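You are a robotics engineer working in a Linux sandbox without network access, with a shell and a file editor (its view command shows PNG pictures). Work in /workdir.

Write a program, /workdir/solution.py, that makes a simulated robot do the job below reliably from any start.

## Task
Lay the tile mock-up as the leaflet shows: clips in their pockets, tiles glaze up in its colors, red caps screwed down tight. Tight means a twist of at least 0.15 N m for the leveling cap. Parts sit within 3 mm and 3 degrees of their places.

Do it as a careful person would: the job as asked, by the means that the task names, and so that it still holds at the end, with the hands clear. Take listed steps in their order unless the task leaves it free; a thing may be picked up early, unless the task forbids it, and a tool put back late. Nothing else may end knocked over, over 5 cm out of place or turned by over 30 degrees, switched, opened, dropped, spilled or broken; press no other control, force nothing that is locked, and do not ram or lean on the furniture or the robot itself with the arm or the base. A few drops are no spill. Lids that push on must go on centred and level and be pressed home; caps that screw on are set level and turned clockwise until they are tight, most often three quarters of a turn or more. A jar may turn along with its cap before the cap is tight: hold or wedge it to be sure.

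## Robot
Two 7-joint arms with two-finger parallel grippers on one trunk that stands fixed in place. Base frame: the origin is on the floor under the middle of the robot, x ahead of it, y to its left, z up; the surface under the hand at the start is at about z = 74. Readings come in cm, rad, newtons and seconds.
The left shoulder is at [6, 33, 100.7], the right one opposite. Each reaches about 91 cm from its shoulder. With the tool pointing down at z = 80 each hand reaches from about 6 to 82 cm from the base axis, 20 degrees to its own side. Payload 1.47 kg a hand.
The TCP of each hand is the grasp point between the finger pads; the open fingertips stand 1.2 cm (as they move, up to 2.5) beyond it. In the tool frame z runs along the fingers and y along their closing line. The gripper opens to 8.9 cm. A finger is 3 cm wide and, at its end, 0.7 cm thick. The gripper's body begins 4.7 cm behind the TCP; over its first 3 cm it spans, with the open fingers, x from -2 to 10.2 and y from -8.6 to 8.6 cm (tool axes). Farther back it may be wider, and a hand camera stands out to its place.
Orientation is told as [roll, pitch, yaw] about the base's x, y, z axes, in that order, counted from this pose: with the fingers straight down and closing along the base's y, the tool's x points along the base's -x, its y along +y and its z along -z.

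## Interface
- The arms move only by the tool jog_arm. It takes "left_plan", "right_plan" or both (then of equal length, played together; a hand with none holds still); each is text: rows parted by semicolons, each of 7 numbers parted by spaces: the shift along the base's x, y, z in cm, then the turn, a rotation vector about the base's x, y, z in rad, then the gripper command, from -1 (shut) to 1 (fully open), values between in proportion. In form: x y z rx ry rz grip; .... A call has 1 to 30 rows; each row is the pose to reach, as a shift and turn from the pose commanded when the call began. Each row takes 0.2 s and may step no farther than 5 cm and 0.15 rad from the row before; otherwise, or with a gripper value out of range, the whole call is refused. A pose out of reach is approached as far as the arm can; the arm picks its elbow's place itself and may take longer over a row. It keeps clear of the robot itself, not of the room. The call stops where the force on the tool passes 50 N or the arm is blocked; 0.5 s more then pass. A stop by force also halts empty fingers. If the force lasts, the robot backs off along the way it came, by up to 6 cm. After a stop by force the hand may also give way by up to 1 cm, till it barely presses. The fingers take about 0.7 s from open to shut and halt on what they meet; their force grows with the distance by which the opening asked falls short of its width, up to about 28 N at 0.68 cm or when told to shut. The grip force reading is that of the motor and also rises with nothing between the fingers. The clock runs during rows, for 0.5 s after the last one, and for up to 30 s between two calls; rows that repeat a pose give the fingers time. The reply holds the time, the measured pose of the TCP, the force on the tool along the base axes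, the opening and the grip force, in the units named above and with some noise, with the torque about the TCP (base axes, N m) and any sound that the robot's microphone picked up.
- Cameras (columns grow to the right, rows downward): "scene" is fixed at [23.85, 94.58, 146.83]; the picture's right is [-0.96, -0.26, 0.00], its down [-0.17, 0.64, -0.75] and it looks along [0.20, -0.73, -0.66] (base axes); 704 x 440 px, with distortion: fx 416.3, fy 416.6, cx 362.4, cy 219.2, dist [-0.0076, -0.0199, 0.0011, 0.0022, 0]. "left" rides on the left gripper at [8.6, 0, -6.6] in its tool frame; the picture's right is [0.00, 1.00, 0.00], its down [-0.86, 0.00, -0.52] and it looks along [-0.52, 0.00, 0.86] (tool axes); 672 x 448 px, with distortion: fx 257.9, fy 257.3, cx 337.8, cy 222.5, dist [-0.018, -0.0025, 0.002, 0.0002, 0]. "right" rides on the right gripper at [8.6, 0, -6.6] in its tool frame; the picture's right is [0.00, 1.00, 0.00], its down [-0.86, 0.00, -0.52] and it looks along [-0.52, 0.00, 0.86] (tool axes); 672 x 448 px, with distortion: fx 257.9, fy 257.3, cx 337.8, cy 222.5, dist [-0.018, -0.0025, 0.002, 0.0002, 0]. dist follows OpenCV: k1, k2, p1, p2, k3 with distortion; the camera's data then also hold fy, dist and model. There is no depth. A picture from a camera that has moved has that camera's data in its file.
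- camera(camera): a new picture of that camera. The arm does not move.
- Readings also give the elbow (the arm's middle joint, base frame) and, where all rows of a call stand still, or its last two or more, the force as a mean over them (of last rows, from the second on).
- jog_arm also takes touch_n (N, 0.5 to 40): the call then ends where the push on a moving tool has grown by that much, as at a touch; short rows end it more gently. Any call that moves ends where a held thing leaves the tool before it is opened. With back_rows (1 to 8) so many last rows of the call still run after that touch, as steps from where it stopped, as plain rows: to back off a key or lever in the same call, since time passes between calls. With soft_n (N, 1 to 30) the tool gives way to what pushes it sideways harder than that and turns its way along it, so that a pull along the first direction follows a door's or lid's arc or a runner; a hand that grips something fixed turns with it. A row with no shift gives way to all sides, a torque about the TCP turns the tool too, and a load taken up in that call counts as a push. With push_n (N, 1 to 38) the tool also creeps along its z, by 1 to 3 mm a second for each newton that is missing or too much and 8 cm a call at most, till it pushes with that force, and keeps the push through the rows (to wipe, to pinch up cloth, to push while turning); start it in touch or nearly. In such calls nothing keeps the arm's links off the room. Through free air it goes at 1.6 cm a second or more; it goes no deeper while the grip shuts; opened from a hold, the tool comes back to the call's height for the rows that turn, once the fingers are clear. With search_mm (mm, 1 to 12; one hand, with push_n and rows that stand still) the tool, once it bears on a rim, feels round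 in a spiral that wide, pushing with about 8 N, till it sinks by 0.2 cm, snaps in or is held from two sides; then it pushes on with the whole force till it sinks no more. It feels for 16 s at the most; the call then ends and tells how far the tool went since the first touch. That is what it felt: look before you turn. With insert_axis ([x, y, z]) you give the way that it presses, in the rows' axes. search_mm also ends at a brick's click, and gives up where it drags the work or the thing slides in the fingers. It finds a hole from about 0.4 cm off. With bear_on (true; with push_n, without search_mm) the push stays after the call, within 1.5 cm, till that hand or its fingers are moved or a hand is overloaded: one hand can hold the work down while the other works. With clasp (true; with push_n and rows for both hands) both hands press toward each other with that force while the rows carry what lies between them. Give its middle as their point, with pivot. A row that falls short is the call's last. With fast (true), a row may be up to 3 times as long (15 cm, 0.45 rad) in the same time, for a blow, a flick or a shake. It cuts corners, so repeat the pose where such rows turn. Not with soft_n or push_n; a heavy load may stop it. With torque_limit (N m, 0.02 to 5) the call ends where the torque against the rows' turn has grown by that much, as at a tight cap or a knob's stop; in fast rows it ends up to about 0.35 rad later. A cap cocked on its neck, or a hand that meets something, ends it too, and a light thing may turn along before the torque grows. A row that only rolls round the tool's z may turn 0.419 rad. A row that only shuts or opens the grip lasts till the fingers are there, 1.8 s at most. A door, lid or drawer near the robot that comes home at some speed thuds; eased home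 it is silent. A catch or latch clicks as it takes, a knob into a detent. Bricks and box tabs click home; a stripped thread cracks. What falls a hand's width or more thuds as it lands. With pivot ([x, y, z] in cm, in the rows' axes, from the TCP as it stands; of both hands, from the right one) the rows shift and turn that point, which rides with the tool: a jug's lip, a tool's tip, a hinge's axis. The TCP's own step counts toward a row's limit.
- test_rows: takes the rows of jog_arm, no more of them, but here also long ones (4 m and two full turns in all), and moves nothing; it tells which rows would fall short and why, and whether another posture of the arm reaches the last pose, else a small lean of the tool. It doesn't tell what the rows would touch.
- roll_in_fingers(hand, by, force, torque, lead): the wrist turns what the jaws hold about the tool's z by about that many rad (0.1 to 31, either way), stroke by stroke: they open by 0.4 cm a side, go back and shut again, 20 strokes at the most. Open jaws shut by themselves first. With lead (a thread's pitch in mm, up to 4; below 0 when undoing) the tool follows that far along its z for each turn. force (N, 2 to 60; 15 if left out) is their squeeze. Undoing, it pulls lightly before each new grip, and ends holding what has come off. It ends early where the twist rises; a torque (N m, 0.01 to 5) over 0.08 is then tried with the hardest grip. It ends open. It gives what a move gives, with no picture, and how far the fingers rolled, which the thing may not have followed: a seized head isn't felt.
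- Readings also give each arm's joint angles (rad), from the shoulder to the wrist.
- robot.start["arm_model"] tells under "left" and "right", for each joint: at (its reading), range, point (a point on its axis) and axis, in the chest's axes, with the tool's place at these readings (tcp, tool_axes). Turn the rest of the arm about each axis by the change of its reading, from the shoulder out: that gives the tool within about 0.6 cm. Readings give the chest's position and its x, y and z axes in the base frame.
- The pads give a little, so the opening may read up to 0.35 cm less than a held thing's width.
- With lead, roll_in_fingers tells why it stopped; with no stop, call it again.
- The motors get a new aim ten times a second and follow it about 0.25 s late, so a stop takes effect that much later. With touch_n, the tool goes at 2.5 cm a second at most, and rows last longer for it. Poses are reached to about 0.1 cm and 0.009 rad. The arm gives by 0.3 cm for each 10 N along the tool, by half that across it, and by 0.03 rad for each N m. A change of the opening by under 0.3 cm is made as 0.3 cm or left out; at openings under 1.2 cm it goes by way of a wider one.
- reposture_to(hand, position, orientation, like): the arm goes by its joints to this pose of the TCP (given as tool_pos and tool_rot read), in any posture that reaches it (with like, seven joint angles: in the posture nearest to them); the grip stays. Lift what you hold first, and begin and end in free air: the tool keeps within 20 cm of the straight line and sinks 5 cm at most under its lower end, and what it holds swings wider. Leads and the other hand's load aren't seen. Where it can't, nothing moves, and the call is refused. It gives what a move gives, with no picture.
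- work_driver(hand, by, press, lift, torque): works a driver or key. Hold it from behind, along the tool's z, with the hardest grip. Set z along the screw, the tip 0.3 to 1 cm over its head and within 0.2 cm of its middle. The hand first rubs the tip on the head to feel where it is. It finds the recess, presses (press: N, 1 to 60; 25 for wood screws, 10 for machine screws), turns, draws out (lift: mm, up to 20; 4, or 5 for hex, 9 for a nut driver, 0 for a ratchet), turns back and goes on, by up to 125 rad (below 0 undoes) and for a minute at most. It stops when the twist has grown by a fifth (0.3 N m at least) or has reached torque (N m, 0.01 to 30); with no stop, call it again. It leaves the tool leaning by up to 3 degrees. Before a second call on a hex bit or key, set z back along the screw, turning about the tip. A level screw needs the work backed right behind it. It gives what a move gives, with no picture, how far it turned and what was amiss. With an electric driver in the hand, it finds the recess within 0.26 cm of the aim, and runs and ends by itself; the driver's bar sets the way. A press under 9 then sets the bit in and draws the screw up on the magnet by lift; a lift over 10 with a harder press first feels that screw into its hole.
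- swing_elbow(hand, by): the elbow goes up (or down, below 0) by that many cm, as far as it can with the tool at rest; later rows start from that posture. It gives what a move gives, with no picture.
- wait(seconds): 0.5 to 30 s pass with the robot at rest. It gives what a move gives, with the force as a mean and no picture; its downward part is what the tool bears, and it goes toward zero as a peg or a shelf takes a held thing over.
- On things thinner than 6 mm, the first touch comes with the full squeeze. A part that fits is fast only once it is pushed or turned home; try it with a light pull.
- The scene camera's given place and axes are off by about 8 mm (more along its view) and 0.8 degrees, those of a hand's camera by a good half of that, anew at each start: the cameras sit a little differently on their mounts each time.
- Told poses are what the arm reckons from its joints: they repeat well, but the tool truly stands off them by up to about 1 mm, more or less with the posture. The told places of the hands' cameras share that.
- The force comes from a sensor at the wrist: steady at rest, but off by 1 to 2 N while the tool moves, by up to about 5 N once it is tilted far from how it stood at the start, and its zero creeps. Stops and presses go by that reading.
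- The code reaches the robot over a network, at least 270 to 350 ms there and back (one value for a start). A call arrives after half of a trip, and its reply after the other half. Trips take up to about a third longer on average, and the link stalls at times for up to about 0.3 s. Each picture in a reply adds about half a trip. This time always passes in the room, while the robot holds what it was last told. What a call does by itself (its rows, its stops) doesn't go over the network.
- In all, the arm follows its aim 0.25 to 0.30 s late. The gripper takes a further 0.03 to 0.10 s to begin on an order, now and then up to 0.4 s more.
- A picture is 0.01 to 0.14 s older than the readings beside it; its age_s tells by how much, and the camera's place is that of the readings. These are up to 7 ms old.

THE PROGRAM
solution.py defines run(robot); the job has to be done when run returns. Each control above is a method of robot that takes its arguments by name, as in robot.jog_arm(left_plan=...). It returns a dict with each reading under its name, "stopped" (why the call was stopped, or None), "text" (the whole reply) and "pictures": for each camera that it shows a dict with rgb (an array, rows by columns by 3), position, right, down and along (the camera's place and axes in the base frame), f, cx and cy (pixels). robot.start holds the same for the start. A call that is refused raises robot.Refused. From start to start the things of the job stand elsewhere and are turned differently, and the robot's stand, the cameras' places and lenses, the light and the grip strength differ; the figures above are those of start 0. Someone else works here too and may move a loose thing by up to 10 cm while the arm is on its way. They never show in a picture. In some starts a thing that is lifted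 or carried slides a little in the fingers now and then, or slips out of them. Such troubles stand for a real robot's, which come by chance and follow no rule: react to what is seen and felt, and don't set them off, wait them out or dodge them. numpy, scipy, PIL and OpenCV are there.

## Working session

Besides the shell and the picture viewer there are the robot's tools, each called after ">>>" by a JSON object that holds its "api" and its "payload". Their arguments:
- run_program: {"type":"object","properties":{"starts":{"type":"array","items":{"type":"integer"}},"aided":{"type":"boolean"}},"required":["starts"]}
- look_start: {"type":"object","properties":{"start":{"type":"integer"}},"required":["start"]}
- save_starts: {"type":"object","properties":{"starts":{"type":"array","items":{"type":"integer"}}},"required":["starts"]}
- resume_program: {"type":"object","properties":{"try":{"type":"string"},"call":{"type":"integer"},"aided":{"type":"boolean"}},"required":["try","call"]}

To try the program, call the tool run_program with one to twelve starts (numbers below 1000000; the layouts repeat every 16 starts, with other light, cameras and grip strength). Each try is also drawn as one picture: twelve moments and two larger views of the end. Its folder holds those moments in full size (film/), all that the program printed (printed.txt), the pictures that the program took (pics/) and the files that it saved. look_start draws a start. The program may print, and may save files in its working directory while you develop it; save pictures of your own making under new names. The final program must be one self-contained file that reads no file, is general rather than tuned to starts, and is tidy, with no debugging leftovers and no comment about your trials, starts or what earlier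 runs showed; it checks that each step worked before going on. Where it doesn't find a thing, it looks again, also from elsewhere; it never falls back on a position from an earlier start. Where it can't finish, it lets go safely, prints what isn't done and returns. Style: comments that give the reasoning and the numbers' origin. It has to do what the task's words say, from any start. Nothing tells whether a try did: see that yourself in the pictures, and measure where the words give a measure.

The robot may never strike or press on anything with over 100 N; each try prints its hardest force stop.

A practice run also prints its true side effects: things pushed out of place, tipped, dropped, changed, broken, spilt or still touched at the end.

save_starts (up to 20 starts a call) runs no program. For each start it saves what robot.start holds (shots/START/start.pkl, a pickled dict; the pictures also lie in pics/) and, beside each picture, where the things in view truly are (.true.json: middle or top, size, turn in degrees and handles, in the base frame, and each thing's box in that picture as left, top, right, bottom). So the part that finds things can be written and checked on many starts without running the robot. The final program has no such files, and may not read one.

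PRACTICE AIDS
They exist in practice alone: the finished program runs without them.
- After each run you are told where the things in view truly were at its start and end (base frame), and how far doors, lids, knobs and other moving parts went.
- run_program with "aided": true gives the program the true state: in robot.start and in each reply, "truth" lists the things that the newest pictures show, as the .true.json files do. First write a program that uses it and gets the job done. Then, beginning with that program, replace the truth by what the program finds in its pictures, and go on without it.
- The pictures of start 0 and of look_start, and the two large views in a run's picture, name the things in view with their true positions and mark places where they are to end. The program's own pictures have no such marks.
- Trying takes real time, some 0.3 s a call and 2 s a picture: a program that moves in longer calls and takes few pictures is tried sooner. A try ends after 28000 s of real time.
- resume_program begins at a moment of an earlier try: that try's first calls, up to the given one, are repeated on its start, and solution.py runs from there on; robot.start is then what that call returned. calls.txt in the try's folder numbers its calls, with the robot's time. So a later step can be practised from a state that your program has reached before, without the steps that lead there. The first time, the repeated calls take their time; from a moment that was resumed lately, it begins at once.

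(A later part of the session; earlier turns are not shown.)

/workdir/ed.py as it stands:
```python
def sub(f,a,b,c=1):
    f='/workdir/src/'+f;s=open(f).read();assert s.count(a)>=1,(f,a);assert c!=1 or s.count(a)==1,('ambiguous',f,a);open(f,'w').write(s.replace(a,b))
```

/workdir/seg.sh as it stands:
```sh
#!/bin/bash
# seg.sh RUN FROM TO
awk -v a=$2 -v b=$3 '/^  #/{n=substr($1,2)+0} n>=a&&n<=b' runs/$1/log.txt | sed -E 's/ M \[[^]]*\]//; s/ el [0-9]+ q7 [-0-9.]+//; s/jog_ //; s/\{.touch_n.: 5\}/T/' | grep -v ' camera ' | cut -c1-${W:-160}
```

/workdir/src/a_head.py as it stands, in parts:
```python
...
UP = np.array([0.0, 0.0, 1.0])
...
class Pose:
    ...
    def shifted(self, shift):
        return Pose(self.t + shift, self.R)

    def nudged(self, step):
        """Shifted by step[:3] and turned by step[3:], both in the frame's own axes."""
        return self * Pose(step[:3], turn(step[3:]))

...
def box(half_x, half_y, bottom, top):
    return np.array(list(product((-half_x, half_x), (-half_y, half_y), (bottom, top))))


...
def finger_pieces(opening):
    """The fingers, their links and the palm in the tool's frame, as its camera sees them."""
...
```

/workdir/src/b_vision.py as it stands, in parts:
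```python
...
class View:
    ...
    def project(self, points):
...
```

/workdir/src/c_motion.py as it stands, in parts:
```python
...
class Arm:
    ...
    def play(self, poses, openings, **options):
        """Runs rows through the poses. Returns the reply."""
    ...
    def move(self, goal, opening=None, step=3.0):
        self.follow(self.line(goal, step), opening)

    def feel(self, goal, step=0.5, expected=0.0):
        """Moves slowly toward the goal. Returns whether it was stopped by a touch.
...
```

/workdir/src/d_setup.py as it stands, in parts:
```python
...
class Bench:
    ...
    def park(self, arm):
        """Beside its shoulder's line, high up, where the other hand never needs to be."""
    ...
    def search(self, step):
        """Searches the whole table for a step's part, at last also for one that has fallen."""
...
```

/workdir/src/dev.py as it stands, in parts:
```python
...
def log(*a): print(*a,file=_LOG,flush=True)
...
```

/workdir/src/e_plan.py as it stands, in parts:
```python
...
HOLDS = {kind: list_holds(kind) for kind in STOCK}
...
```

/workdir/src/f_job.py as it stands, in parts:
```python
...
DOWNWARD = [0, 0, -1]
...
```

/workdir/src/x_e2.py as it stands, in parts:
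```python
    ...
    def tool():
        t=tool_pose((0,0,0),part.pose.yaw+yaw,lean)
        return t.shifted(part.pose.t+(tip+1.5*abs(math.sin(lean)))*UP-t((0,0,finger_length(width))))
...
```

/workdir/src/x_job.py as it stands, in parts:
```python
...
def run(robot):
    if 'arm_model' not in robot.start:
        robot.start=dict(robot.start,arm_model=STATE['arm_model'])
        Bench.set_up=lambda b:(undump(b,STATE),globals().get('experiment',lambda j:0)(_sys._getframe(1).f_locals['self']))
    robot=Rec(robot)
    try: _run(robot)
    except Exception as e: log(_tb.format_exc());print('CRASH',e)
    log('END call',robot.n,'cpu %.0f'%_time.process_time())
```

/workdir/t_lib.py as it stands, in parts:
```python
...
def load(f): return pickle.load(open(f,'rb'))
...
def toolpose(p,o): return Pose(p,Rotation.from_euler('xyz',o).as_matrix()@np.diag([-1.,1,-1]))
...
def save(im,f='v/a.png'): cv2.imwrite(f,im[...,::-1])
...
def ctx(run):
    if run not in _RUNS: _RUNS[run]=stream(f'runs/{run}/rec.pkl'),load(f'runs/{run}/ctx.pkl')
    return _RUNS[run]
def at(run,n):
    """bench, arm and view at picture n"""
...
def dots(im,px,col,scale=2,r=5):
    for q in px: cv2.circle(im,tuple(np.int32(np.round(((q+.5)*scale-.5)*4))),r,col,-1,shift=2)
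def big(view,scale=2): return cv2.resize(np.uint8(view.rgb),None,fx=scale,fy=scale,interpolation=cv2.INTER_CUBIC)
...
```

```bash
cd /workdir && ./seg.sh 025_start18 1 45 | grep -v "^   " | cut -c1-130 | head -42; for d in runs/025_*; do echo $d $(grep -E "^  #[0-9]{1,2} .*touch_n.*w 0.0 .*STOP" $d/log.txt | awk '{print $1,$4,$7,$8,$9}' | head -6); done
```

```text
  #1 9s r  [35.97, -42.08, 98.02] [-0.004, 0.003, -2.438] F [0.0, 0.1, -0.2] w 8.88  
  #2 11s l  [48.38, 12.61, 91.03] [0.007, 0.097, 0.796] F [0.3, 0.1, 0.1] w 8.88  
  #4 14s l  [45.38, 17.61, 88.04] [0.004, 0.401, 1.871] F [0.6, -0.3, 0.5] w 8.88  
  #6 17s l  [51.36, 10.6, 91.02] [0.004, 0.3, 2.981] F [0.5, -0.4, -0.7] w 8.88  
  #8 19s l  [46.39, 11.54, 87.02] [0.0, 0.354, -2.326] F [0.4, -0.2, -0.7] w 8.88  
  #10 25s l  [43.57, 16.44, 84.09] [0.003, -0.002, 1.543] F [0.7, -0.2, -0.2] w 0.0  
  #11 31s l T [43.57, 16.49, 77.49] [0.002, -0.002, 1.545] F [0.2, 0.0, -0.4] w 0.0  
  #12 32s l  [43.52, 16.48, 82.71] [0.002, -0.002, 1.545] F [0.4, 0.1, -0.2] w 0.0  
  #14 36s l  [57.04, 12.67, 91.3] [0.002, 0.098, 0.862] F [0.4, 0.4, 0.1] w 8.88  
  #16 39s l  [53.96, 17.62, 88.3] [0.006, 0.4, 1.937] F [0.6, -0.5, 0.8] w 8.88  
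  #18 42s l  [60.03, 10.65, 91.32] [-0.002, 0.302, 3.051] F [0.3, 0.0, 0.2] w 8.88  
  #20 45s l  [54.99, 11.64, 87.3] [-0.002, 0.349, -2.25] F [0.8, 0.5, -0.4] w 8.88  
  #22 50s l  [52.85, 16.72, 84.06] [-0.002, -0.002, 1.545] F [0.3, 0.1, -0.3] w 0.0  
  #23 56s l T [52.92, 16.67, 77.8] [0.0, -0.002, 1.547] F [0.3, 0.2, 0.4] w 0.0 STOP 
  #24 58s l T [52.89, 16.68, 77.8] [0.0, -0.002, 1.547] F [0.0, 0.2, 0.5] w 0.0 STOP 
  #25 59s l  [52.82, 16.74, 82.62] [-0.002, -0.002, 1.547] F [0.4, 0.3, 0.1] w 0.0  
  #27 63s l  [35.92, 42.04, 97.97] [0.0, 0.003, 2.43] F [0.5, 0.5, -0.2] w 0.0  
  #28 67s r  [57.01, 4.7, 90.97] [-0.003, 0.098, -0.604] F [0.2, 0.0, -0.3] w 8.88  
  #30 70s r  [54.0, -0.28, 87.99] [0.002, 0.405, -1.646] F [-0.6, -0.3, -0.5] w 8.88  
  #32 73s r  [60.01, 6.71, 91.03] [0.0, 0.307, -2.808] F [-0.9, -0.3, -0.4] w 8.88  
  #34 76s r  [54.96, 5.68, 87.02] [-0.002, 0.353, 2.511] F [-0.5, -0.4, -0.2] w 8.88  
  #36 81s r  [52.7, 1.25, 83.84] [-0.004, 0.0, -1.597] F [-0.1, 0.0, -0.5] w 0.0  
  #37 87s r T [52.7, 1.27, 77.86] [-0.004, 0.0, -1.599] F [0.1, 0.1, 0.2] w 0.0 STOP 
  #38 88s r T [52.71, 1.28, 77.86] [-0.004, 0.0, -1.599] F [0.0, 0.1, 0.2] w 0.0 STOP 
  #39 90s r  [52.69, 1.15, 82.35] [-0.002, 0.002, -1.599] F [0.2, 0.1, -0.6] w 0.0  
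  #41 94s r  [35.98, -42.04, 97.93] [0.007, 0.01, -2.522] F [-0.1, 0.2, -0.6] w 0.0  
  #42 97s l  [59.87, 12.9, 108.01] [-0.002, 0.9, 3.138] F [1.0, -0.5, -0.4] w 8.88  
  #44 100s l  [50.94, 33.06, 102.04] [-0.004, 0.653, 3.136] F [0.7, -0.3, 0.0] w 8.88  
runs/025_start18 #23 l [52.92, 16.67, 77.8] #24 l [52.89, 16.68, 77.8] #37 r [52.7, 1.27, 77.86] #38 r [52.71, 1.28, 77.86]
runs/025_start19 #12 l [39.81, 22.75, 77.87] #13 l [39.82, 22.75, 77.87] #26 r [39.66, 7.37, 77.81] #27 r [39.68, 7.39, 77.81]
runs/025_start20 #11 l [42.76, 5.44, 77.89] #12 l [42.77, 5.43, 77.9] #25 r [47.28, -2.74, 77.86] #26 r [47.3, -2.74, 77.86]
runs/025_start22 #12 l [51.49, 22.2, 77.81] #13 l [51.49, 22.2, 77.81] #26 r [51.81, 6.84, 77.85] #27 r [51.81, 6.84, 77.85]
runs/025_start24 #11 l [35.56, 13.79, 77.81] #12 l [35.57, 13.78, 77.81] #25 r [35.57, -1.78, 77.85] #26 r [35.56, -1.78, 77.85]
runs/025_start25 #12 l [49.84, 8.17, 77.85] #13 l [49.84, 8.17, 77.85] #26 r [49.48, -7.3, 77.89] #27 r [49.48, -7.28, 77.89]
runs/025_start26 #12 l [48.88, 23.82, 77.79] #13 l [48.89, 23.81, 77.79] #26 r [46.29, 8.56, 77.84] #27 r [46.31, 8.54, 77.84]
runs/025_start27 #12 l [35.95, 25.74, 77.83] #13 l [35.94, 25.74, 77.83] #26 r [36.61, 10.16, 77.82] #27 r [36.59, 10.16, 77.82]
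runs/025_start28 #11 l [50.47, 1.71, 77.85] #12 l [50.48, 1.69, 77.85] #25 r [50.63, 1.88, 78.14] #26 r [50.65, 1.91, 78.14]
runs/025_start29 #12 l [47.06, 16.74, 77.85] #13 l [47.06, 16.74, 77.85] #26 r [48.0, 1.37, 77.8] #27 r [48.0, 1.36, 77.8]
runs/025_start31 #11 l [34.74, 17.76, 77.83] #12 l [34.75, 17.75, 77.83] #25 r [34.69, 2.35, 77.92] #26 r [34.71, 2.38, 77.92]
runs/025_start7 #11 l [34.77, 7.8, 77.84] #12 l [34.77, 7.79, 77.84] #25 r [34.69, -7.84, 77.82] #26 r [34.68, -7.83, 77.81]
```

```bash
cd /workdir && grep -E "STOP|^STEP|^MOVE|offset" runs/025_start28/log.txt | sed -E 's/ M \[[^]]*\]//; s/ el [0-9]+ q7 [-0-9.]+//; s/jog_ //; s/\{.touch_n.: 5\}/T/' | cut -c1-120 | awk '/STEP (4|5|6|7|8|9|10|11|12|13) /{skip=1} /STEP 14/{skip=0} !skip' | head -50; python3 - <<'E'
import pickle
F=open('/workdir/runs/025_start28/rec.pkl','rb')
for n in range(27):
    name,kw,r=pickle.load(F)
    if n in(11,25): print(r['text'][:600]); print([ (t['name'],t['centre'],t.get('yaw')) for t in r.get('truth',[]) if 'board' in t['name']])
E
```

```text
  #11 30s l T [50.47, 1.71, 77.85] [0.005, -0.001, 1.597] F [-0.3, 0.3, 1.2] w 0.0 STOP 
  #12 32s l T [50.48, 1.69, 77.85] [0.004, -0.001, 1.597] F [-0.1, 0.2, 0.5] w 0.0 STOP 
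  #25 62s r T [50.63, 1.88, 78.14] [-0.002, -0.007, -1.546] F [-0.7, -0.2, 1.2] w 0.0 STOP 
  #26 63s r T [50.65, 1.91, 78.14] [-0.002, -0.007, -1.546] F [-0.4, 0.0, 0.4] w 0.0 STOP 
STEP 0 clip [-3.9  5.5 -0.4] call 85 cpu 31
MOVE CARRY c0.54 right clip w0.4 lean0.00 c0.00 cl(41.16 -32.93 74.31 y113.1 t0.0) s0.84; -> (53.43 -1.90 75.31 y91.9 t0
  #96 237s r T [53.43, -2.2, 79.51] [-0.002, 0.002, -1.545] F [0.6, 0.5, 1.6] w 0.32 STOP 
   offset [-0.01 -0.04  0.2 ]
STEP 1 clip [11.6  5.5 -0.4] call 100 cpu 32
MOVE CARRY c0.56 right clip w0.4 lean0.00 c0.00 cl(65.90 -50.50 74.31 y83.3 t0.0) s0.83; -> (52.93 13.36 75.31 y91.7 t0.
  #112 266s r T [53.02, 13.44, 79.65] [0.005, -0.007, -1.532] F [0.2, 0.0, 0.3] w 0.32 STOP 
   offset [ 0.06 -0.01  0.08]
STEP 2 clip [-11.6  -5.5  -0.4] call 117 cpu 33
MOVE CARRY c0.71 right clip w0.4 lean0.12 c0.24 cl(71.64 -26.95 74.31 y32.2 t0.0) s0.85; -> (64.80 -9.40 75.31 y91.8 t0.
  #127 289s r T [64.52, -9.86, 79.61] [-0.004, 0.12, -1.54] F [0.1, 0.8, 1.4] w 0.32 STOP 
   offset [0.07 0.04 0.16]
STEP 3 clip [ 3.9 -5.5 -0.4] call 131 cpu 34
MOVE CARRY c0.94 right clip w0.4 lean0.25 c0.50 cl(79.75 -29.11 74.31 y162.1 t0.0) s0.85; -> (64.07 5.84 75.31 y91.8 t0.
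  #141 314s r T [64.27, 5.41, 79.45] [0.002, 0.251, -1.543] F [0.4, 0.7, 0.8] w 0.32 STOP 
   offset [-0.03 -0.02  0.04]
STEP 14 cap [-3.9  5.5  1. ] call 422 cpu 91
MOVE CARRY c0.30 right cap w2.9 lean0.00 c0.00 ca(64.25 -21.52 74.31 y-0.0 t0.0) s0.86; -> (53.21 -2.06 76.71 y91.3 t0.0
  #433 902s r T [53.45, -2.0, 81.0] [-0.002, -0.003, -1.548] F [0.3, 1.0, 2.5] w 2.84 STOP 
   offset [ 0.12 -0.06  1.03]
  #436 977s roll r {'by': 20, 'force': 15, 'torque': 0.25, 'lead': 2.5} [53.44, -1.97, 80.54] [0.005, -0.004, 1.391] F [
STEP 15 cap [11.6  5.5  1. ] call 438 cpu 92
MOVE CARRY c0.43 left cap w2.9 lean0.00 c0.00 ca(39.48 -5.92 74.31 y-0.0 t0.0) s0.80; -> (53.07 13.39 76.71 y91.4 t0.0)
  #449 1003s l T [53.15, 13.52, 81.05] [-0.002, -0.004, -2.726] F [-1.0, 0.4, 0.8] w 2.88 STOP 
   offset [0.01 0.02 0.78]
  #452 1078s roll l {'by': 20, 'force': 15, 'torque': 0.25, 'lead': 2.5} [52.85, 13.33, 80.2] [0.0, -0.002, 0.23] F [-0.
STEP 16 cap [-11.6  -5.5   1. ] call 454 cpu 93
MOVE CARRY c0.52 right cap w2.9 lean0.00 c0.00 ca(56.64 -21.44 74.31 y-0.0 t0.0) s0.76; -> (64.43 -9.55 76.71 y91.3 t0.0
  #465 1103s r T [64.63, -9.32, 81.2] [0.004, -0.005, -1.934] F [-0.1, 0.7, 2.0] w 2.88 STOP 
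   offset [ 0.03 -0.07  0.92]
  #468 1185s roll r {'by': 20, 'force': 15, 'torque': 0.25, 'lead': 2.5} [64.54, -9.54, 80.73] [-0.004, -0.01, 2.517] F 
STEP 17 cap [ 3.9 -5.5  1. ] call 470 cpu 94
MOVE CARRY c0.44 right cap w2.9 lean0.00 c0.00 ca(57.05 -33.42 74.31 y-0.0 t0.0) s0.78; -> (64.21 5.88 76.71 y91.7 t0.0)
  #481 1209s r T [42.05, 5.97, 77.74] [0.0, -0.004, -1.18] F [-0.4, 0.3, 2.0] w 2.84 STOP 
MOVE CARRY c0.24 left cap w2.9 lean0.00 c0.00 ca(42.07 5.93 74.31 y-67.6 t0.0) s0.90; -> (64.06 5.92 76.71 y91.3 t0.0)
  #500 1248s l T [64.33, 5.98, 81.06] [-0.002, 0.002, -2.728] F [-1.5, 0.9, 1.0] w 2.88 STOP 
   offset [-0.    0.    0.75]
  #503 1322s roll l {'by': 20, 'force': 15, 'torque': 0.25, 'lead': 2.5} [64.04, 5.84, 80.59] [0.002, 0.005, 0.479] F [-
clock: 30.1
left_tool_pos: [50.47, 1.71, 77.85]
left_tool_rot: [0.005, -0.001, 1.597]
left_force: [-0.3, 0.3, 1.2]
left_moment: [-0.01, 0.0, 0.0]
left_width: 0.0
left_gripper_force: 16.6
left_joint angles: [0.567, 0.51, 0.049, 1.93, -0.035, 0.707, -0.908]
left_elbow: [21.79, 22.6, 123.71]
right_tool_pos: [35.97, -42.0, 98.02]
right_tool_rot: [-0.002, -0.004, -2.438]
right_force: [-0.1, 0.1, 0.5]
right_moment: [0.0, -0.03, 0.0]
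right_width: 8.88
right_gripper_force: 0.0
right_joint angles: [0.504, -0.714, -0.648, 2.485, -0.424, 1.29, -0.593]
right_elbow: [-6.51, -43.51, 125.6]
left joints allow
[('mock-up board', [59.3, 1.9, 74.9], 91.0)]
clock: 62.0
left_tool_pos: [36.02, 41.93, 97.97]
left_tool_rot: [-0.002, 0.004, 2.503]
left_force: [-0.2, 0.1, 0.1]
left_moment: [-0.02, -0.02, 0.0]
left_width: 0.0
left_gripper_force: 17.1
left_joint angles: [0.03, -0.579, -0.272, 2.51, -0.159, 1.194, -0.78]
left_elbow: [-5.8, 34.81, 128.01]
right_tool_pos: [50.63, 1.88, 78.14]
right_tool_rot: [-0.002, -0.007, -1.546]
right_force: [-0.7, -0.2, 1.2]
right_moment: [-0.01, -0.05, 0.01]
right_width: 0.0
right_gripper_force: 17.0
right_joint angles: [1.215, 0.677, -0.63, 1.801, 0.515, 0.84, -1.26]
right_elbow: [16.5, -13.8, 120.92]
right joints al
[('mock-up board', [59.3, 1.9, 74.9], 91.0)]
```

```bash
cd /workdir && cat > t_x.py <<'E'
from t_lib import *
ims=[]
for run,n in(('025_start28',28),('025_start28',14),('025_start18',40),('025_start20',28)):
    S,C=ctx(run);b,arm,v=at(run,n);st=load(f'runs/{run}/state0.pkl');v.pose=v.told.nudged(st['cams'][arm.side][0])
    im=big(v,4)
    for p in finger_pieces(arm.opening)[:2]: dots(im,v.project(v.tool(p)),(255,0,255),4,8)
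    c=np.int32(v.project(v.tool(np.array([[0,0,2.4]])))[0]*4)
    ims.append(im[c[1]-200:c[1]+250,c[0]-200:c[0]+200])
save(np.hstack(ims))
E
python3 t_x.py >/dev/null
```

```text
(no output)
```

View /workdir/v/a.png

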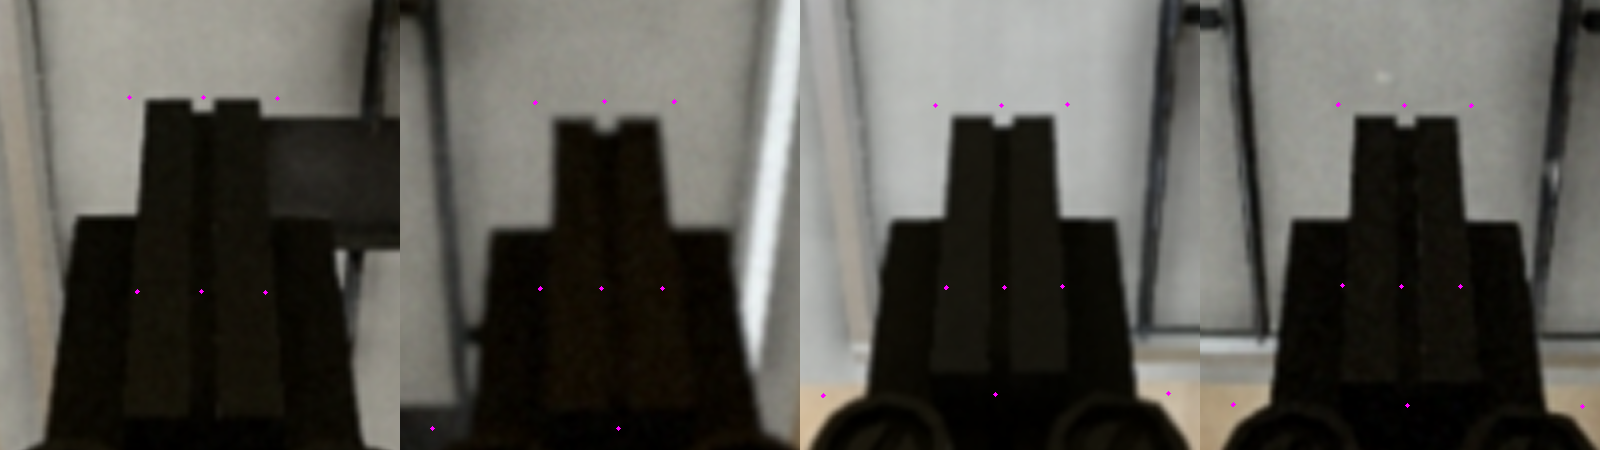

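```bash
cd /workdir && cat > t_x.py <<'E'
from t_lib import *
run='025_start28';S,C=ctx(run);ims=[]
for n in(28,23):
    b,arm,v=at(run,n);st=load(f'runs/{run}/state0.pkl');v.pose=v.told.nudged(st['cams'][arm.side][0])
    im=big(v,1);t=toolpose(S[26][2]['right_tool_pos'],S[26][2]['right_tool_rot'])
    dots(im,v.project(t(box(1.5,.7,2.43,2.43))),(255,0,255),1,6);ims.append(im)
save(np.hstack(ims))
print(S[25][2]['text'][600:]);print(S[25][1]);print(S[26][1])
E
python3 t_x.py | tail -12 | cut -c1-400
```

```text
low a turn about the tool's z of: [4.538, -2.618]
chest position: [-0.02, 0.0, 100.7]
chest axes: [[1.0, 0.0, 0.0], [0.0, 1.0, 0.0], [0.0, 0.0, 1.0]]
stopped in row 26 (right hand): the force on the tool changed by as much as was asked; the commanded pose now lies on the row's line, as far along as the tool got
{'right_plan': '0.0000 0.0000 -0.2444 0.0000 0.0000 0.0000 -1.0000;0.0000 0.0000 -0.4889 0.0000 0.0000 0.0000 -1.0000;0.0000 0.0000 -0.7333 0.0000 0.0000 0.0000 -1.0000;0.0000 0.0000 -0.9778 0.0000 0.0000 0.0000 -1.0000;0.0000 0.0000 -1.2222 0.0000 0.0000 0.0000 -1.0000;0.0000 0.0000 -1.4667 0.0000 0.0000 0.0000 -1.0000;0.0000 0.0000 -1.7111 0.0000 0.0000 0.0000 -1.0000;0.0000 0.0000 -1.9556 0.000
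{'right_plan': '-0.0099 0.0098 -0.2473 0.0018 -0.0005 0.0011 -1.0000;-0.0197 0.0195 -0.4945 0.0035 -0.0009 0.0023 -1.0000;-0.0296 0.0293 -0.7418 0.0053 -0.0014 0.0034 -1.0000;-0.0394 0.0391 -0.9890 0.0071 -0.0018 0.0045 -1.0000', 'touch_n': 5}
```

View /workdir/v/a.png

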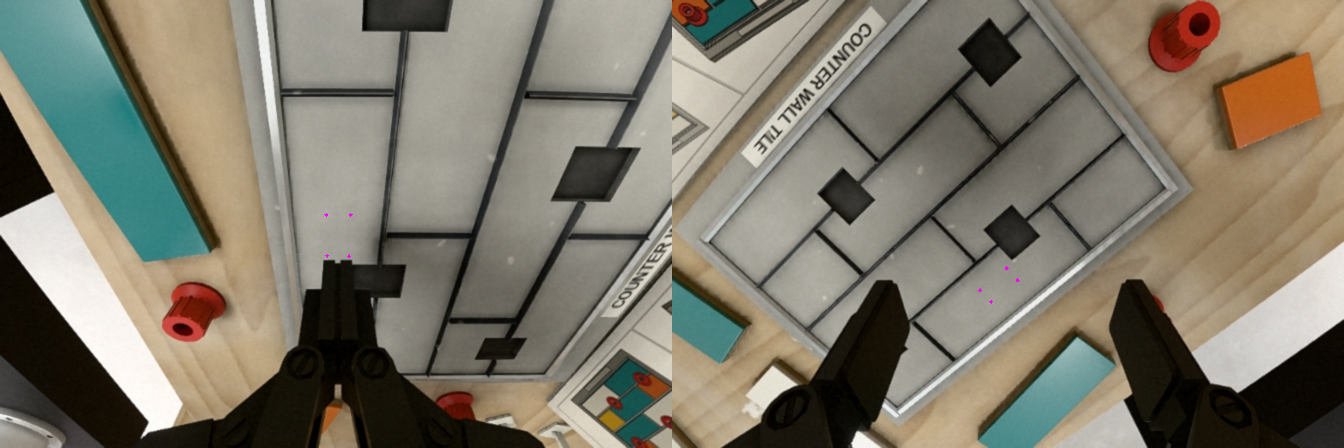

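```bash
cd /workdir && cat > t_x.py <<'E'
import pickle,glob,re
for d in sorted(glob.glob('runs/025_*')):
    F=open(d+'/rec.pkl','rb');prev={};o=[]
    for n in range(40):
        name,kw,r=pickle.load(F)
        for s in('left','right'):
            if kw.get('touch_n') and s+'_plan' in kw and r['stopped']:
                rows=[float(x.split()[2]) for x in kw[s+'_plan'].split(';')];k=int(re.search(r'row (\d+)',r['text']).group(1))
                o.append('%s %.2f cmd%.2f(%d/%d) F%.1f'%(s[0],r[s+'_tool_pos'][2],prev[s]+rows[k-1],k,len(rows),r[s+'_force'][2]))
        for s in('left','right'):
            if s+'_tool_pos' in r: prev[s]=r[s+'_tool_pos'][2]
    print(d[-2:],' | '.join(o))
E
python3 t_x.py
```

```text
18 l 77.80 cmd77.46(27/27) F0.4 | l 77.80 cmd77.48(2/2) F0.5 | r 77.86 cmd77.24(27/27) F0.2 | r 77.86 cmd77.22(3/3) F0.2
19 l 77.87 cmd77.33(26/27) F0.2 | l 77.87 cmd77.47(2/4) F0.8 | r 77.81 cmd77.37(26/27) F0.0 | r 77.81 cmd77.10(3/3) F0.3
20 l 77.89 cmd77.50(26/27) F0.2 | l 77.90 cmd77.20(3/3) F-0.2 | r 77.86 cmd77.30(26/27) F0.7 | r 77.86 cmd77.25(3/4) F0.7
22 l 77.81 cmd77.29(26/27) F-0.5 | l 77.81 cmd77.23(3/4) F-0.1 | r 77.85 cmd77.32(27/27) F0.5 | r 77.85 cmd77.27(3/3) F0.4
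24 l 77.81 cmd77.25(26/27) F0.2 | l 77.81 cmd77.19(3/4) F1.3 | r 77.85 cmd77.41(26/27) F0.7 | r 77.85 cmd77.37(2/3) F0.7
25 l 77.85 cmd77.41(26/27) F0.2 | l 77.85 cmd77.12(3/3) F0.1 | r 77.89 cmd77.35(26/27) F0.4 | r 77.89 cmd77.41(2/3) F0.2
26 l 77.79 cmd77.34(26/27) F0.7 | l 77.79 cmd77.06(3/3) F0.6 | r 77.84 cmd77.27(27/27) F0.0 | r 77.84 cmd77.31(3/3) F0.0
27 l 77.83 cmd77.26(26/27) F0.7 | l 77.83 cmd77.45(2/4) F0.3 | r 77.82 cmd77.13(27/27) F0.7 | r 77.82 cmd77.15(3/3) F0.7
28 l 77.85 cmd77.04(27/27) F1.2 | l 77.85 cmd77.25(3/4) F0.5 | r 78.14 cmd77.33(26/27) F1.2 | r 78.14 cmd77.40(3/4) F0.4
29 l 77.85 cmd77.29(26/27) F0.6 | l 77.85 cmd77.26(3/4) F-0.1 | r 77.80 cmd77.06(27/27) F0.5 | r 77.80 cmd77.33(2/3) F0.5
31 l 77.83 cmd77.14(27/27) F1.4 | l 77.83 cmd77.38(2/3) F1.4 | r 77.92 cmd77.43(26/27) F0.2 | r 77.92 cmd77.21(3/3) F0.7
t7 l 77.84 cmd77.22(27/27) F0.4 | l 77.84 cmd77.42(2/3) F-0.2 | r 77.82 cmd77.34(26/27) F-0.1 | r 77.81 cmd77.10(3/3) F0.8
```

```bash
cd /workdir && grep -E "^STEP 0|^STEP 1 " runs/025_start29/log.txt; ./seg.sh 025_start29 50 57 | cut -c1-150 | head -20; cat embed.py; cat src/x_e5.py; cat build.sh
```

```text
STEP 0 clip [-3.9  5.5 -0.4] call 49 cpu 15
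  #50 128s r  [77.28, -41.55, 82.75] [0.002, 0.246, -3.082] F [-0.3, 0.3, -0.1] w 2.57  
   seen cl(77.76 -41.52 73.97 y5.0 t0.0) s0.85; op2.6 lift0.00 c0.02
  #52 132s r T [77.29, -41.58, 78.3] [0.003, 0.246, -3.056] F [0.0, 0.0, -0.1] w 2.57  
  #53 134s r  [77.29, -41.58, 78.31] [0.003, 0.246, -3.056] F [-0.1, 0.0, 0.0] w 0.32  
  #55 136s r  [77.3, -41.57, 84.34] [0.005, 0.249, -3.055] F [-0.3, 0.1, -0.2] w 0.32  
  #56 139s r  [35.95, -42.06, 97.91] [0.001, 0.005, 3.056] F [-0.2, 0.1, -0.3] w 0.32  
REFUSED reposture_to {'hand': 'right', 'position': [35.99, -42.0, 97.97316052291997], 'like': [-0.2914567944778671, -0.56, 0, 2.5, 0, 1.2, -0.20644470
SETBACK Setback refused: it found no way there; nothing moved in aim_at go_over travel park reposture call
REFUSED reposture_to {'hand': 'right', 'position': [35.99, -42.0, 97.97316052291997], 'like': [-0.2914567944778671, -0.56, 0, 2.5, 0, 1.2, -0.20644470
SETBACK Setback refused: it found no way there; nothing moved in aim_at go_over travel park reposture call
PUT (43.85 -24.11 73.97 y120.0 t0.0)
REFUSED reposture_to {'hand': 'right', 'position': [35.99, -42.0, 97.97316052291997], 'like': [-0.2914567944778671, -0.56, 0, 2.5, 0, 1.2, -0.20644470
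SETBACK Setback refused: it found no way there; nothing moved in put_down go_over travel park reposture call
PUT (43.85 -24.11 73.97 y120.0 t0.0)
REFUSED reposture_to {'hand': 'right', 'position': [35.99, -42.0, 97.97316052291997], 'like': [-0.2914567944778671, -0.56, 0, 2.5, 0, 1.2, -0.20644470
SETBACK Setback refused: it found no way there; nothing moved in put_down go_over travel park reposture call
PUT (43.85 -24.11 73.97 y120.0 t0.0)
REFUSED reposture_to {'hand': 'right', 'position': [35.99, -42.0, 97.97316052291997], 'like': [-0.2914567944778671, -0.56, 0, 2.5, 0, 1.2, -0.20644470
SETBACK Setback refused: it found no way there; nothing moved in put_down go_over travel park reposture call
PUT (43.85 -24.11 73.97 y120.0 t0.0)
# embed.py state.pkl -> src/x_state.py
import sys,base64,pickle
open('src/x_state.py','w').write('import base64 as _b64\nSTATE=_pk.loads(_b64.b64decode(%r))\n'%base64.b64encode(open(sys.argv[1],'rb').read()))
def experiment(job):
    for a in [('clip',(-8,0.5),0.6,0.0,6),('clip',(9,-8),-1.6,1.2,6,True,1),('white',(3,3),0.0,0.0,6),('white',(-16,-8),0.8,0,6),('yellow',(29,-15.5),0,0.0,5,False),('clip',(42,-36),1.5,1.25,4,False),('teal',(26,23),1.0,0,6,False)]:
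        try: drop(job,*a)
        except Exception as e: log(_tb.format_exc())
#!/bin/bash
cd /workdir; cat src/a_head.py src/b_vision.py src/b_stray.py src/c_motion.py src/d_setup.py src/e_plan.py "$@" > solution.py; python3 -m py_compile solution.py
```

```bash
cd /workdir && cat > src/x_e6.py <<'E'
def experiment(job):
    b=job.bench;arm=b.arms[1]
    if arm.opening>0.2:
        arm.load=HOLDS['clip'][0];arm.asked_opening=0
        b.park(arm);log(arm.reply['right_joint angles'])
    else:
        arm.asked_opening=0;a=arm.aim
        for k in range(4):
            for n,rows in((6,6),(6,6),(10,6)): arm.play([arm.aim]*rows,[0]*rows,push_n=n,insert_axis=DOWNWARD)
            arm.move(a.shifted(2*UP));arm.feel(a.shifted(-1*UP),0.25)
        arm.move(a.shifted(6*UP))
    raise KeyboardInterrupt
_r2=run
def run(robot):
    try: _r2(robot)
    except KeyboardInterrupt: pass
E
python3 embed.py runs/025_start29/state0.pkl && ./build.sh src/f_job.py src/dev.py src/x_job.py src/x_state.py src/x_e6.py
```

```text
(no output)
```

>>> {"api": "resume_program", "payload": {"try": "025_start29", "call": 56}}

```text
start 29: the program ran to its end; ended at 139 s after 0 calls; force stops 0; side effects: tm clip1 is still touched; picture: runs/026_start29/film.png
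truly, at the start (base frame, cm): mock-up board middle [55.1, 9.5, 74.9], turned -87.0 degrees; half tile middle [89.4, -22.5, 74.5], turned -56.0 degrees; wall tile middle [80.3, 50.2, 74.5], turned -79.0 degrees; half tile middle [49.1, -28.7, 74.5], turned -153.0 degrees; wall tile middle [67.1, 35.9, 74.5], turned -18.0 degrees; wall tile middle [49.8, 42.8, 74.5], turned 4.0 degrees; half tile middle [74.3, -17.5, 74.5], turned -31.0 degrees; wall tile middle [47.4, 32.1, 74.5], turned -1.0 degrees; half tile middle [62.8, -15.5, 74.5], turned 152.0 degrees; wall tile middle [77.7, 6.6, 74.5], turned 80.0 degrees; wall tile middle [53.7, 58.1, 74.5], turned 41.0 degrees; leveling clip middle [62.9, -29.2, 75.9], turned 169.0 degrees; leveling clip middle [77.7, -41.5, 75.9], turned -175.0 degrees; leveling clip middle [49.8, -36.5, 75.9], turned 59.0 degrees; leveling clip middle [77.2, -9.2, 75.9], turned 163.0 degrees; leveling cap middle [49.4, -18.6, 75.3], turned 44.0 degrees
truly, at the end (base frame, cm): mock-up board middle [55.1, 9.5, 74.9], turned -87.0 degrees; half tile middle [89.4, -22.5, 74.5], turned -56.0 degrees; wall tile middle [80.3, 50.2, 74.5], turned -79.0 degrees; half tile middle [49.1, -28.7, 74.5], turned -153.0 degrees; wall tile middle [67.1, 35.9, 74.5], turned -18.0 degrees; wall tile middle [49.8, 42.8, 74.5], turned 4.0 degrees; half tile middle [74.3, -17.5, 74.5], turned -31.0 degrees; wall tile middle [47.4, 32.1, 74.5], turned -1.0 degrees; half tile middle [62.8, -15.5, 74.5], turned 152.0 degrees; wall tile middle [77.7, 6.6, 74.5], turned 80.0 degrees; wall tile middle [53.7, 58.1, 74.5], turned 41.0 degrees; leveling clip middle [62.9, -29.2, 75.9], turned 169.0 degrees; leveling clip middle [35.7, -42.1, 95.6], turned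 175.0 degrees; leveling clip middle [49.8, -36.5, 75.9], turned 59.0 degrees; leveling clip middle [77.2, -9.2, 75.9], turned 163.0 degrees; leveling cap middle [49.4, -18.6, 75.3], turned 44.0 degrees
CRASH 'scene'
```

>>> {"api": "resume_program", "payload": {"try": "025_start28", "call": 26}}

```text
start 28: the program ran to its end; ended at 64 s after 0 calls; force stops 0; side effects: tm board is still touched; picture: runs/027_start28/film.png
truly, at the start (base frame, cm): mock-up board middle [59.3, 1.9, 74.9], turned 91.0 degrees; half tile middle [65.5, -36.4, 74.5], turned -49.0 degrees; wall tile middle [60.8, 46.9, 74.5], turned 78.0 degrees; half tile middle [47.7, -45.7, 74.5], turned 109.0 degrees; wall tile middle [50.6, 25.2, 74.5], turned 4.0 degrees; wall tile middle [42.3, 32.9, 74.5], turned -1.0 degrees; half tile middle [47.9, -24.3, 74.5], turned 72.0 degrees; wall tile middle [38.3, 6.6, 74.5], turned -79.0 degrees; half tile middle [77.9, -41.0, 74.5], turned -45.0 degrees; wall tile middle [69.4, 26.1, 74.5], turned 10.0 degrees; wall tile middle [43.9, 50.6, 74.5], turned -73.0 degrees; leveling clip middle [65.6, -50.9, 75.9], turned 82.0 degrees; leveling clip middle [71.3, -26.9, 75.9], turned -148.0 degrees; leveling clip middle [41.1, -33.0, 75.9], turned 112.0 degrees; leveling clip middle [79.6, -29.3, 75.9], turned -19.0 degrees; leveling cap middle [39.4, -6.0, 75.3], turned -35.0 degrees
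truly, at the end (base frame, cm): mock-up board middle [59.3, 1.9, 74.9], turned 91.0 degrees; half tile middle [65.5, -36.4, 74.5], turned -49.0 degrees; wall tile middle [60.8, 46.9, 74.5], turned 78.0 degrees; half tile middle [47.7, -45.7, 74.5], turned 109.0 degrees; wall tile middle [50.6, 25.2, 74.5], turned 4.0 degrees; wall tile middle [42.3, 32.9, 74.5], turned -1.0 degrees; half tile middle [47.9, -24.3, 74.5], turned 72.0 degrees; wall tile middle [38.3, 6.6, 74.5], turned -79.0 degrees; half tile middle [77.9, -41.0, 74.5], turned -45.0 degrees; wall tile middle [69.4, 26.1, 74.5], turned 10.0 degrees; wall tile middle [43.9, 50.6, 74.5], turned -73.0 degrees; leveling clip middle [65.6, -50.9, 75.9], turned 82.0 degrees; leveling clip middle [71.3, -26.9, 75.9], turned -148.0 degrees; leveling clip middle [41.1, -33.0, 75.9], turned 112.0 degrees; leveling clip middle [79.6, -29.3, 75.9], turned -19.0 degrees; leveling cap middle [39.4, -6.0, 75.3], turned -35.0 degrees
CRASH 'scene'
```

```bash
cd /workdir && tail -8 runs/026_start29/log.txt; python3 - <<'E'
from ed import sub
sub('x_job.py',"if 'arm_model' not in robot.start:","if 'STATE' in globals():")
E
./build.sh src/f_job.py src/dev.py src/x_job.py src/x_state.py src/x_e6.py
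```

```text
  File "solution.py", line 2496, in g
    r=f(*a,**k)
  File "solution.py", line 1726, in set_up
    views = [*self.first_views, View(start["pictures"]["scene"], self.scene)]
                                     ~~~~~~~~~~~~~~~~~^^^^^^^^^
KeyError: 'scene'

END call 0 cpu 0
```

>>> {"api": "resume_program", "payload": {"try": "025_start29", "call": 56}}

```text
start 29: the program ran to its end; ended at 151 s after 9 calls; force stops 0; side effects: tm clip1 is still touched; picture: runs/028_start29/film.png
truly, at the start (base frame, cm): mock-up board middle [55.1, 9.5, 74.9], turned -87.0 degrees; half tile middle [89.4, -22.5, 74.5], turned -56.0 degrees; wall tile middle [80.3, 50.2, 74.5], turned -79.0 degrees; half tile middle [49.1, -28.7, 74.5], turned -153.0 degrees; wall tile middle [67.1, 35.9, 74.5], turned -18.0 degrees; wall tile middle [49.8, 42.8, 74.5], turned 4.0 degrees; half tile middle [74.3, -17.5, 74.5], turned -31.0 degrees; wall tile middle [47.4, 32.1, 74.5], turned -1.0 degrees; half tile middle [62.8, -15.5, 74.5], turned 152.0 degrees; wall tile middle [77.7, 6.6, 74.5], turned 80.0 degrees; wall tile middle [53.7, 58.1, 74.5], turned 41.0 degrees; leveling clip middle [62.9, -29.2, 75.9], turned 169.0 degrees; leveling clip middle [77.7, -41.5, 75.9], turned -175.0 degrees; leveling clip middle [49.8, -36.5, 75.9], turned 59.0 degrees; leveling clip middle [77.2, -9.2, 75.9], turned 163.0 degrees; leveling cap middle [49.4, -18.6, 75.3], turned 44.0 degrees
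truly, at the end (base frame, cm): mock-up board middle [55.1, 9.5, 74.9], turned -87.0 degrees; half tile middle [89.4, -22.5, 74.5], turned -56.0 degrees; wall tile middle [80.3, 50.2, 74.5], turned -79.0 degrees; half tile middle [49.1, -28.7, 74.5], turned -153.0 degrees; wall tile middle [67.1, 35.9, 74.5], turned -18.0 degrees; wall tile middle [49.8, 42.8, 74.5], turned 4.0 degrees; half tile middle [74.3, -17.5, 74.5], turned -31.0 degrees; wall tile middle [47.4, 32.1, 74.5], turned -1.0 degrees; half tile middle [62.8, -15.5, 74.5], turned 152.0 degrees; wall tile middle [77.7, 6.6, 74.5], turned 80.0 degrees; wall tile middle [53.7, 58.1, 74.5], turned 41.0 degrees; leveling clip middle [62.9, -29.2, 75.9], turned 169.0 degrees; leveling clip middle [35.8, -42.0, 95.6], turned 175.0 degrees; leveling clip middle [49.8, -36.5, 75.9], turned 59.0 degrees; leveling clip middle [77.2, -9.2, 75.9], turned 163.0 degrees; leveling cap middle [49.4, -18.6, 75.3], turned 44.0 degrees
```

>>> {"api": "resume_program", "payload": {"try": "025_start28", "call": 26}}

```text
start 28: the program ran to its end; ended at 116 s after 29 calls; force stops 0; side effects: none; picture: runs/029_start28/film.png
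truly, at the start (base frame, cm): mock-up board middle [59.3, 1.9, 74.9], turned 91.0 degrees; half tile middle [65.5, -36.4, 74.5], turned -49.0 degrees; wall tile middle [60.8, 46.9, 74.5], turned 78.0 degrees; half tile middle [47.7, -45.7, 74.5], turned 109.0 degrees; wall tile middle [50.6, 25.2, 74.5], turned 4.0 degrees; wall tile middle [42.3, 32.9, 74.5], turned -1.0 degrees; half tile middle [47.9, -24.3, 74.5], turned 72.0 degrees; wall tile middle [38.3, 6.6, 74.5], turned -79.0 degrees; half tile middle [77.9, -41.0, 74.5], turned -45.0 degrees; wall tile middle [69.4, 26.1, 74.5], turned 10.0 degrees; wall tile middle [43.9, 50.6, 74.5], turned -73.0 degrees; leveling clip middle [65.6, -50.9, 75.9], turned 82.0 degrees; leveling clip middle [71.3, -26.9, 75.9], turned -148.0 degrees; leveling clip middle [41.1, -33.0, 75.9], turned 112.0 degrees; leveling clip middle [79.6, -29.3, 75.9], turned -19.0 degrees; leveling cap middle [39.4, -6.0, 75.3], turned -35.0 degrees
truly, at the end (base frame, cm): mock-up board middle [59.3, 1.9, 74.9], turned 91.0 degrees; wall tile middle [60.8, 46.9, 74.5], turned 78.0 degrees; half tile middle [47.7, -45.7, 74.5], turned 109.0 degrees; wall tile middle [50.6, 25.2, 74.5], turned 4.0 degrees; wall tile middle [42.3, 32.9, 74.5], turned -1.0 degrees; half tile middle [47.9, -24.3, 74.5], turned 72.0 degrees; wall tile middle [38.3, 6.6, 74.5], turned -79.0 degrees; half tile middle [77.9, -41.0, 74.5], turned -45.0 degrees; wall tile middle [69.4, 26.1, 74.5], turned 10.0 degrees; wall tile middle [43.9, 50.6, 74.5], turned -73.0 degrees; leveling clip middle [71.3, -26.9, 75.9], turned -148.0 degrees; leveling clip middle [79.6, -29.3, 75.9], turned -19.0 degrees; leveling cap middle [39.4, -6.0, 75.3], turned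 -35.0 degrees; leveling cap middle [64.2, -21.7, 75.3], turned -99.0 degrees; tile mock-up leaflet middle [84.1, -0.4, 87.3], turned -90.0 degrees
```

```bash
cd /workdir; cut -c1-200 runs/028_start29/log.txt; sed -E 's/ M \[[^]]*\]//; s/ el [0-9]+ q7 [-0-9.]+//; s/jog_ //;s/, .insert_axis.*\]\}/}/' runs/029_start28/log.txt | cut -c1-120
```

```text
REFUSED reposture_to {'hand': 'right', 'position': [35.9967, -42.0106, 97.97316052291997], 'like': [-0.2914567944778671, -0.56, 0, 2.5, 0, 1.2, -0.2077951745713973], 'orientation': [0.0, 0.0, 3.057931
  #1 142s jog_ r  [50.1, -56.99, 104.12] [-0.002, -0.005, 2.856] F [0.3, 0.4, 0.5] M [-0.04, 0.03, 0.01] w 0.32 el 129 q7 -0.145  
REFUSED reposture_to {'hand': 'right', 'position': [35.9967, -42.0106, 97.97316052291997], 'like': [-0.2914567944778671, -0.56, 0, 2.5, 0, 1.2, -0.2077951745713973], 'orientation': [0.0, 0.0, 3.057931
  #2 144s jog_ r  [39.99, -70.92, 110.06] [0.005, -0.004, 2.508] F [0.1, 0.1, 0.3] M [-0.01, 0.04, 0.0] w 0.32 el 129 q7 -0.143  
REFUSED reposture_to {'hand': 'right', 'position': [35.9967, -42.0106, 97.97316052291997], 'like': [-0.2914567944778671, -0.56, 0, 2.5, 0, 1.2, -0.2077951745713973], 'orientation': [0.0, 0.0, 3.057931
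  #3 148s jog_ r  [36.05, -42.01, 116.02] [0.003, -0.005, 3.061] F [0.2, 0.2, 0.1] M [-0.03, 0.04, 0.0] w 0.32 el 127 q7 -0.576  
REFUSED reposture_to {'hand': 'right', 'position': [35.9967, -42.0106, 97.97316052291997], 'like': [-0.2914567944778671, -0.56, 0, 2.5, 0, 1.2, -0.2077951745713973], 'orientation': [0.0, 0.0, 3.057931
  #4 151s jog_ r  [36.02, -41.98, 98.01] [0.003, -0.005, 3.061] F [0.1, 0.1, 0.1] M [-0.02, 0.02, 0.0] w 0.32 el 125 q7 -0.618  
REFUSED reposture_to {'hand': 'right', 'position': [35.9967, -42.0106, 97.97316052291997], 'like': [-0.2914567944778671, -0.56, 0, 2.5, 0, 1.2, -0.2077951745713973], 'orientation': [0.0, 0.0, 3.057931
[2.037, 0.723, -2.475, 2.484, 0.431, 1.293, -0.618]
  #1 65s r {'push_n': 6} [50.68, 1.93, 78.13] [-0.004, 0.005, -1.546] F [-0.7, -0.4, 5.3] w 0.0  
  #2 68s r {'push_n': 6} [50.68, 1.93, 78.13] [-0.004, 0.005, -1.546] F [-0.8, -0.3, 5.3] w 0.0  
  #3 70s r {'push_n': 10} [50.68, 1.93, 78.13] [-0.004, 0.005, -1.546] F [-2.6, -1.5, 9.1] w 0.0  
  #4 71s r  [50.55, 1.9, 79.53] [0.004, -0.011, -1.546] F [-0.3, 0.3, 0.4] w 0.0  
  #5 72s r  [50.67, 1.92, 80.22] [-0.007, -0.007, -1.546] F [-0.3, 0.5, 0.6] w 0.0  
  #6 75s r {'touch_n': 5} [50.72, 1.88, 78.15] [-0.008, -0.007, -1.546] F [-0.4, 0.4, 1.0] w 0.0 STOP 
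  #7 76s r {'touch_n': 5} [50.7, 1.94, 78.15] [-0.008, -0.007, -1.546] F [-0.4, 0.2, 0.9] w 0.0 STOP 
  #8 78s r {'push_n': 6} [50.73, 1.94, 78.13] [-0.005, -0.004, -1.546] F [-1.1, -0.3, 5.3] w 0.0  
  #9 80s r {'push_n': 6} [50.72, 1.94, 78.13] [0.0, -0.005, -1.546] F [-0.7, -0.5, 5.5] w 0.0  
  #10 82s r {'push_n': 10} [50.73, 1.94, 78.13] [0.0, -0.004, -1.546] F [-2.5, -1.6, 9.1] w 0.0  
  #11 84s r  [50.59, 1.95, 79.59] [-0.002, -0.01, -1.546] F [0.0, 0.2, 0.4] w 0.0  
  #12 85s r  [50.71, 1.93, 80.15] [-0.002, -0.01, -1.546] F [-0.3, 0.3, 0.5] w 0.0  
  #13 88s r {'touch_n': 5} [50.69, 1.91, 78.15] [-0.002, -0.01, -1.546] F [-0.2, -0.1, 1.0] w 0.0 STOP 
  #14 89s r {'touch_n': 5} [50.7, 1.93, 78.15] [-0.002, -0.01, -1.546] F [0.1, 0.2, 0.9] w 0.0 STOP 
  #15 91s r {'push_n': 6} [50.72, 1.93, 78.14] [0.0, -0.007, -1.547] F [0.5, 0.2, 3.7] w 0.0  
  #16 93s r {'push_n': 6} [50.72, 1.94, 78.14] [0.0, -0.007, -1.547] F [0.4, 0.1, 3.9] w 0.0  
  #17 95s r {'push_n': 10} [50.73, 1.93, 78.13] [0.0, -0.005, -1.546] F [-2.2, -1.9, 9.7] w 0.0  
  #18 96s r  [50.63, 2.0, 79.68] [-0.004, -0.008, -1.547] F [0.0, 0.6, 1.3] w 0.0  
  #19 98s r  [50.66, 1.83, 80.04] [-0.005, -0.01, -1.548] F [-0.3, 0.3, 1.1] w 0.0  
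  #20 100s r {'touch_n': 5} [50.67, 1.88, 78.13] [-0.005, -0.01, -1.548] F [-0.5, 0.2, 1.1] w 0.0 STOP 
  #21 102s r {'touch_n': 5} [50.7, 1.9, 78.14] [-0.005, -0.009, -1.548] F [0.1, 0.7, 0.9] w 0.0 STOP 
  #22 104s r {'push_n': 6} [50.68, 1.88, 78.12] [0.0, -0.003, -1.548] F [-0.9, 0.0, 5.6] w 0.0  
  #23 106s r {'push_n': 6} [50.68, 1.88, 78.12] [0.0, -0.003, -1.548] F [-1.0, 0.0, 5.7] w 0.0  
  #24 108s r {'push_n': 10} [50.69, 1.88, 78.11] [0.0, 0.0, -1.546] F [-2.9, -1.2, 9.6] w 0.0  
  #25 109s r  [50.59, 1.83, 79.64] [-0.001, -0.007, -1.548] F [0.1, 0.2, 0.5] w 0.0  
  #26 110s r  [50.66, 2.0, 80.17] [-0.007, -0.009, -1.548] F [0.3, 0.5, 0.4] w 0.0  
  #27 113s r {'touch_n': 5} [50.74, 1.96, 78.16] [-0.011, -0.011, -1.548] F [0.0, 0.0, 1.5] w 0.0 STOP 
  #28 115s r {'touch_n': 5} [50.73, 1.93, 78.15] [-0.007, -0.005, -1.548] F [0.3, 0.3, 1.2] w 0.0 STOP 
  #29 116s r  [50.6, 1.93, 84.08] [0.0, -0.012, -1.55] F [0.1, 0.4, 0.3] w 0.0  
```

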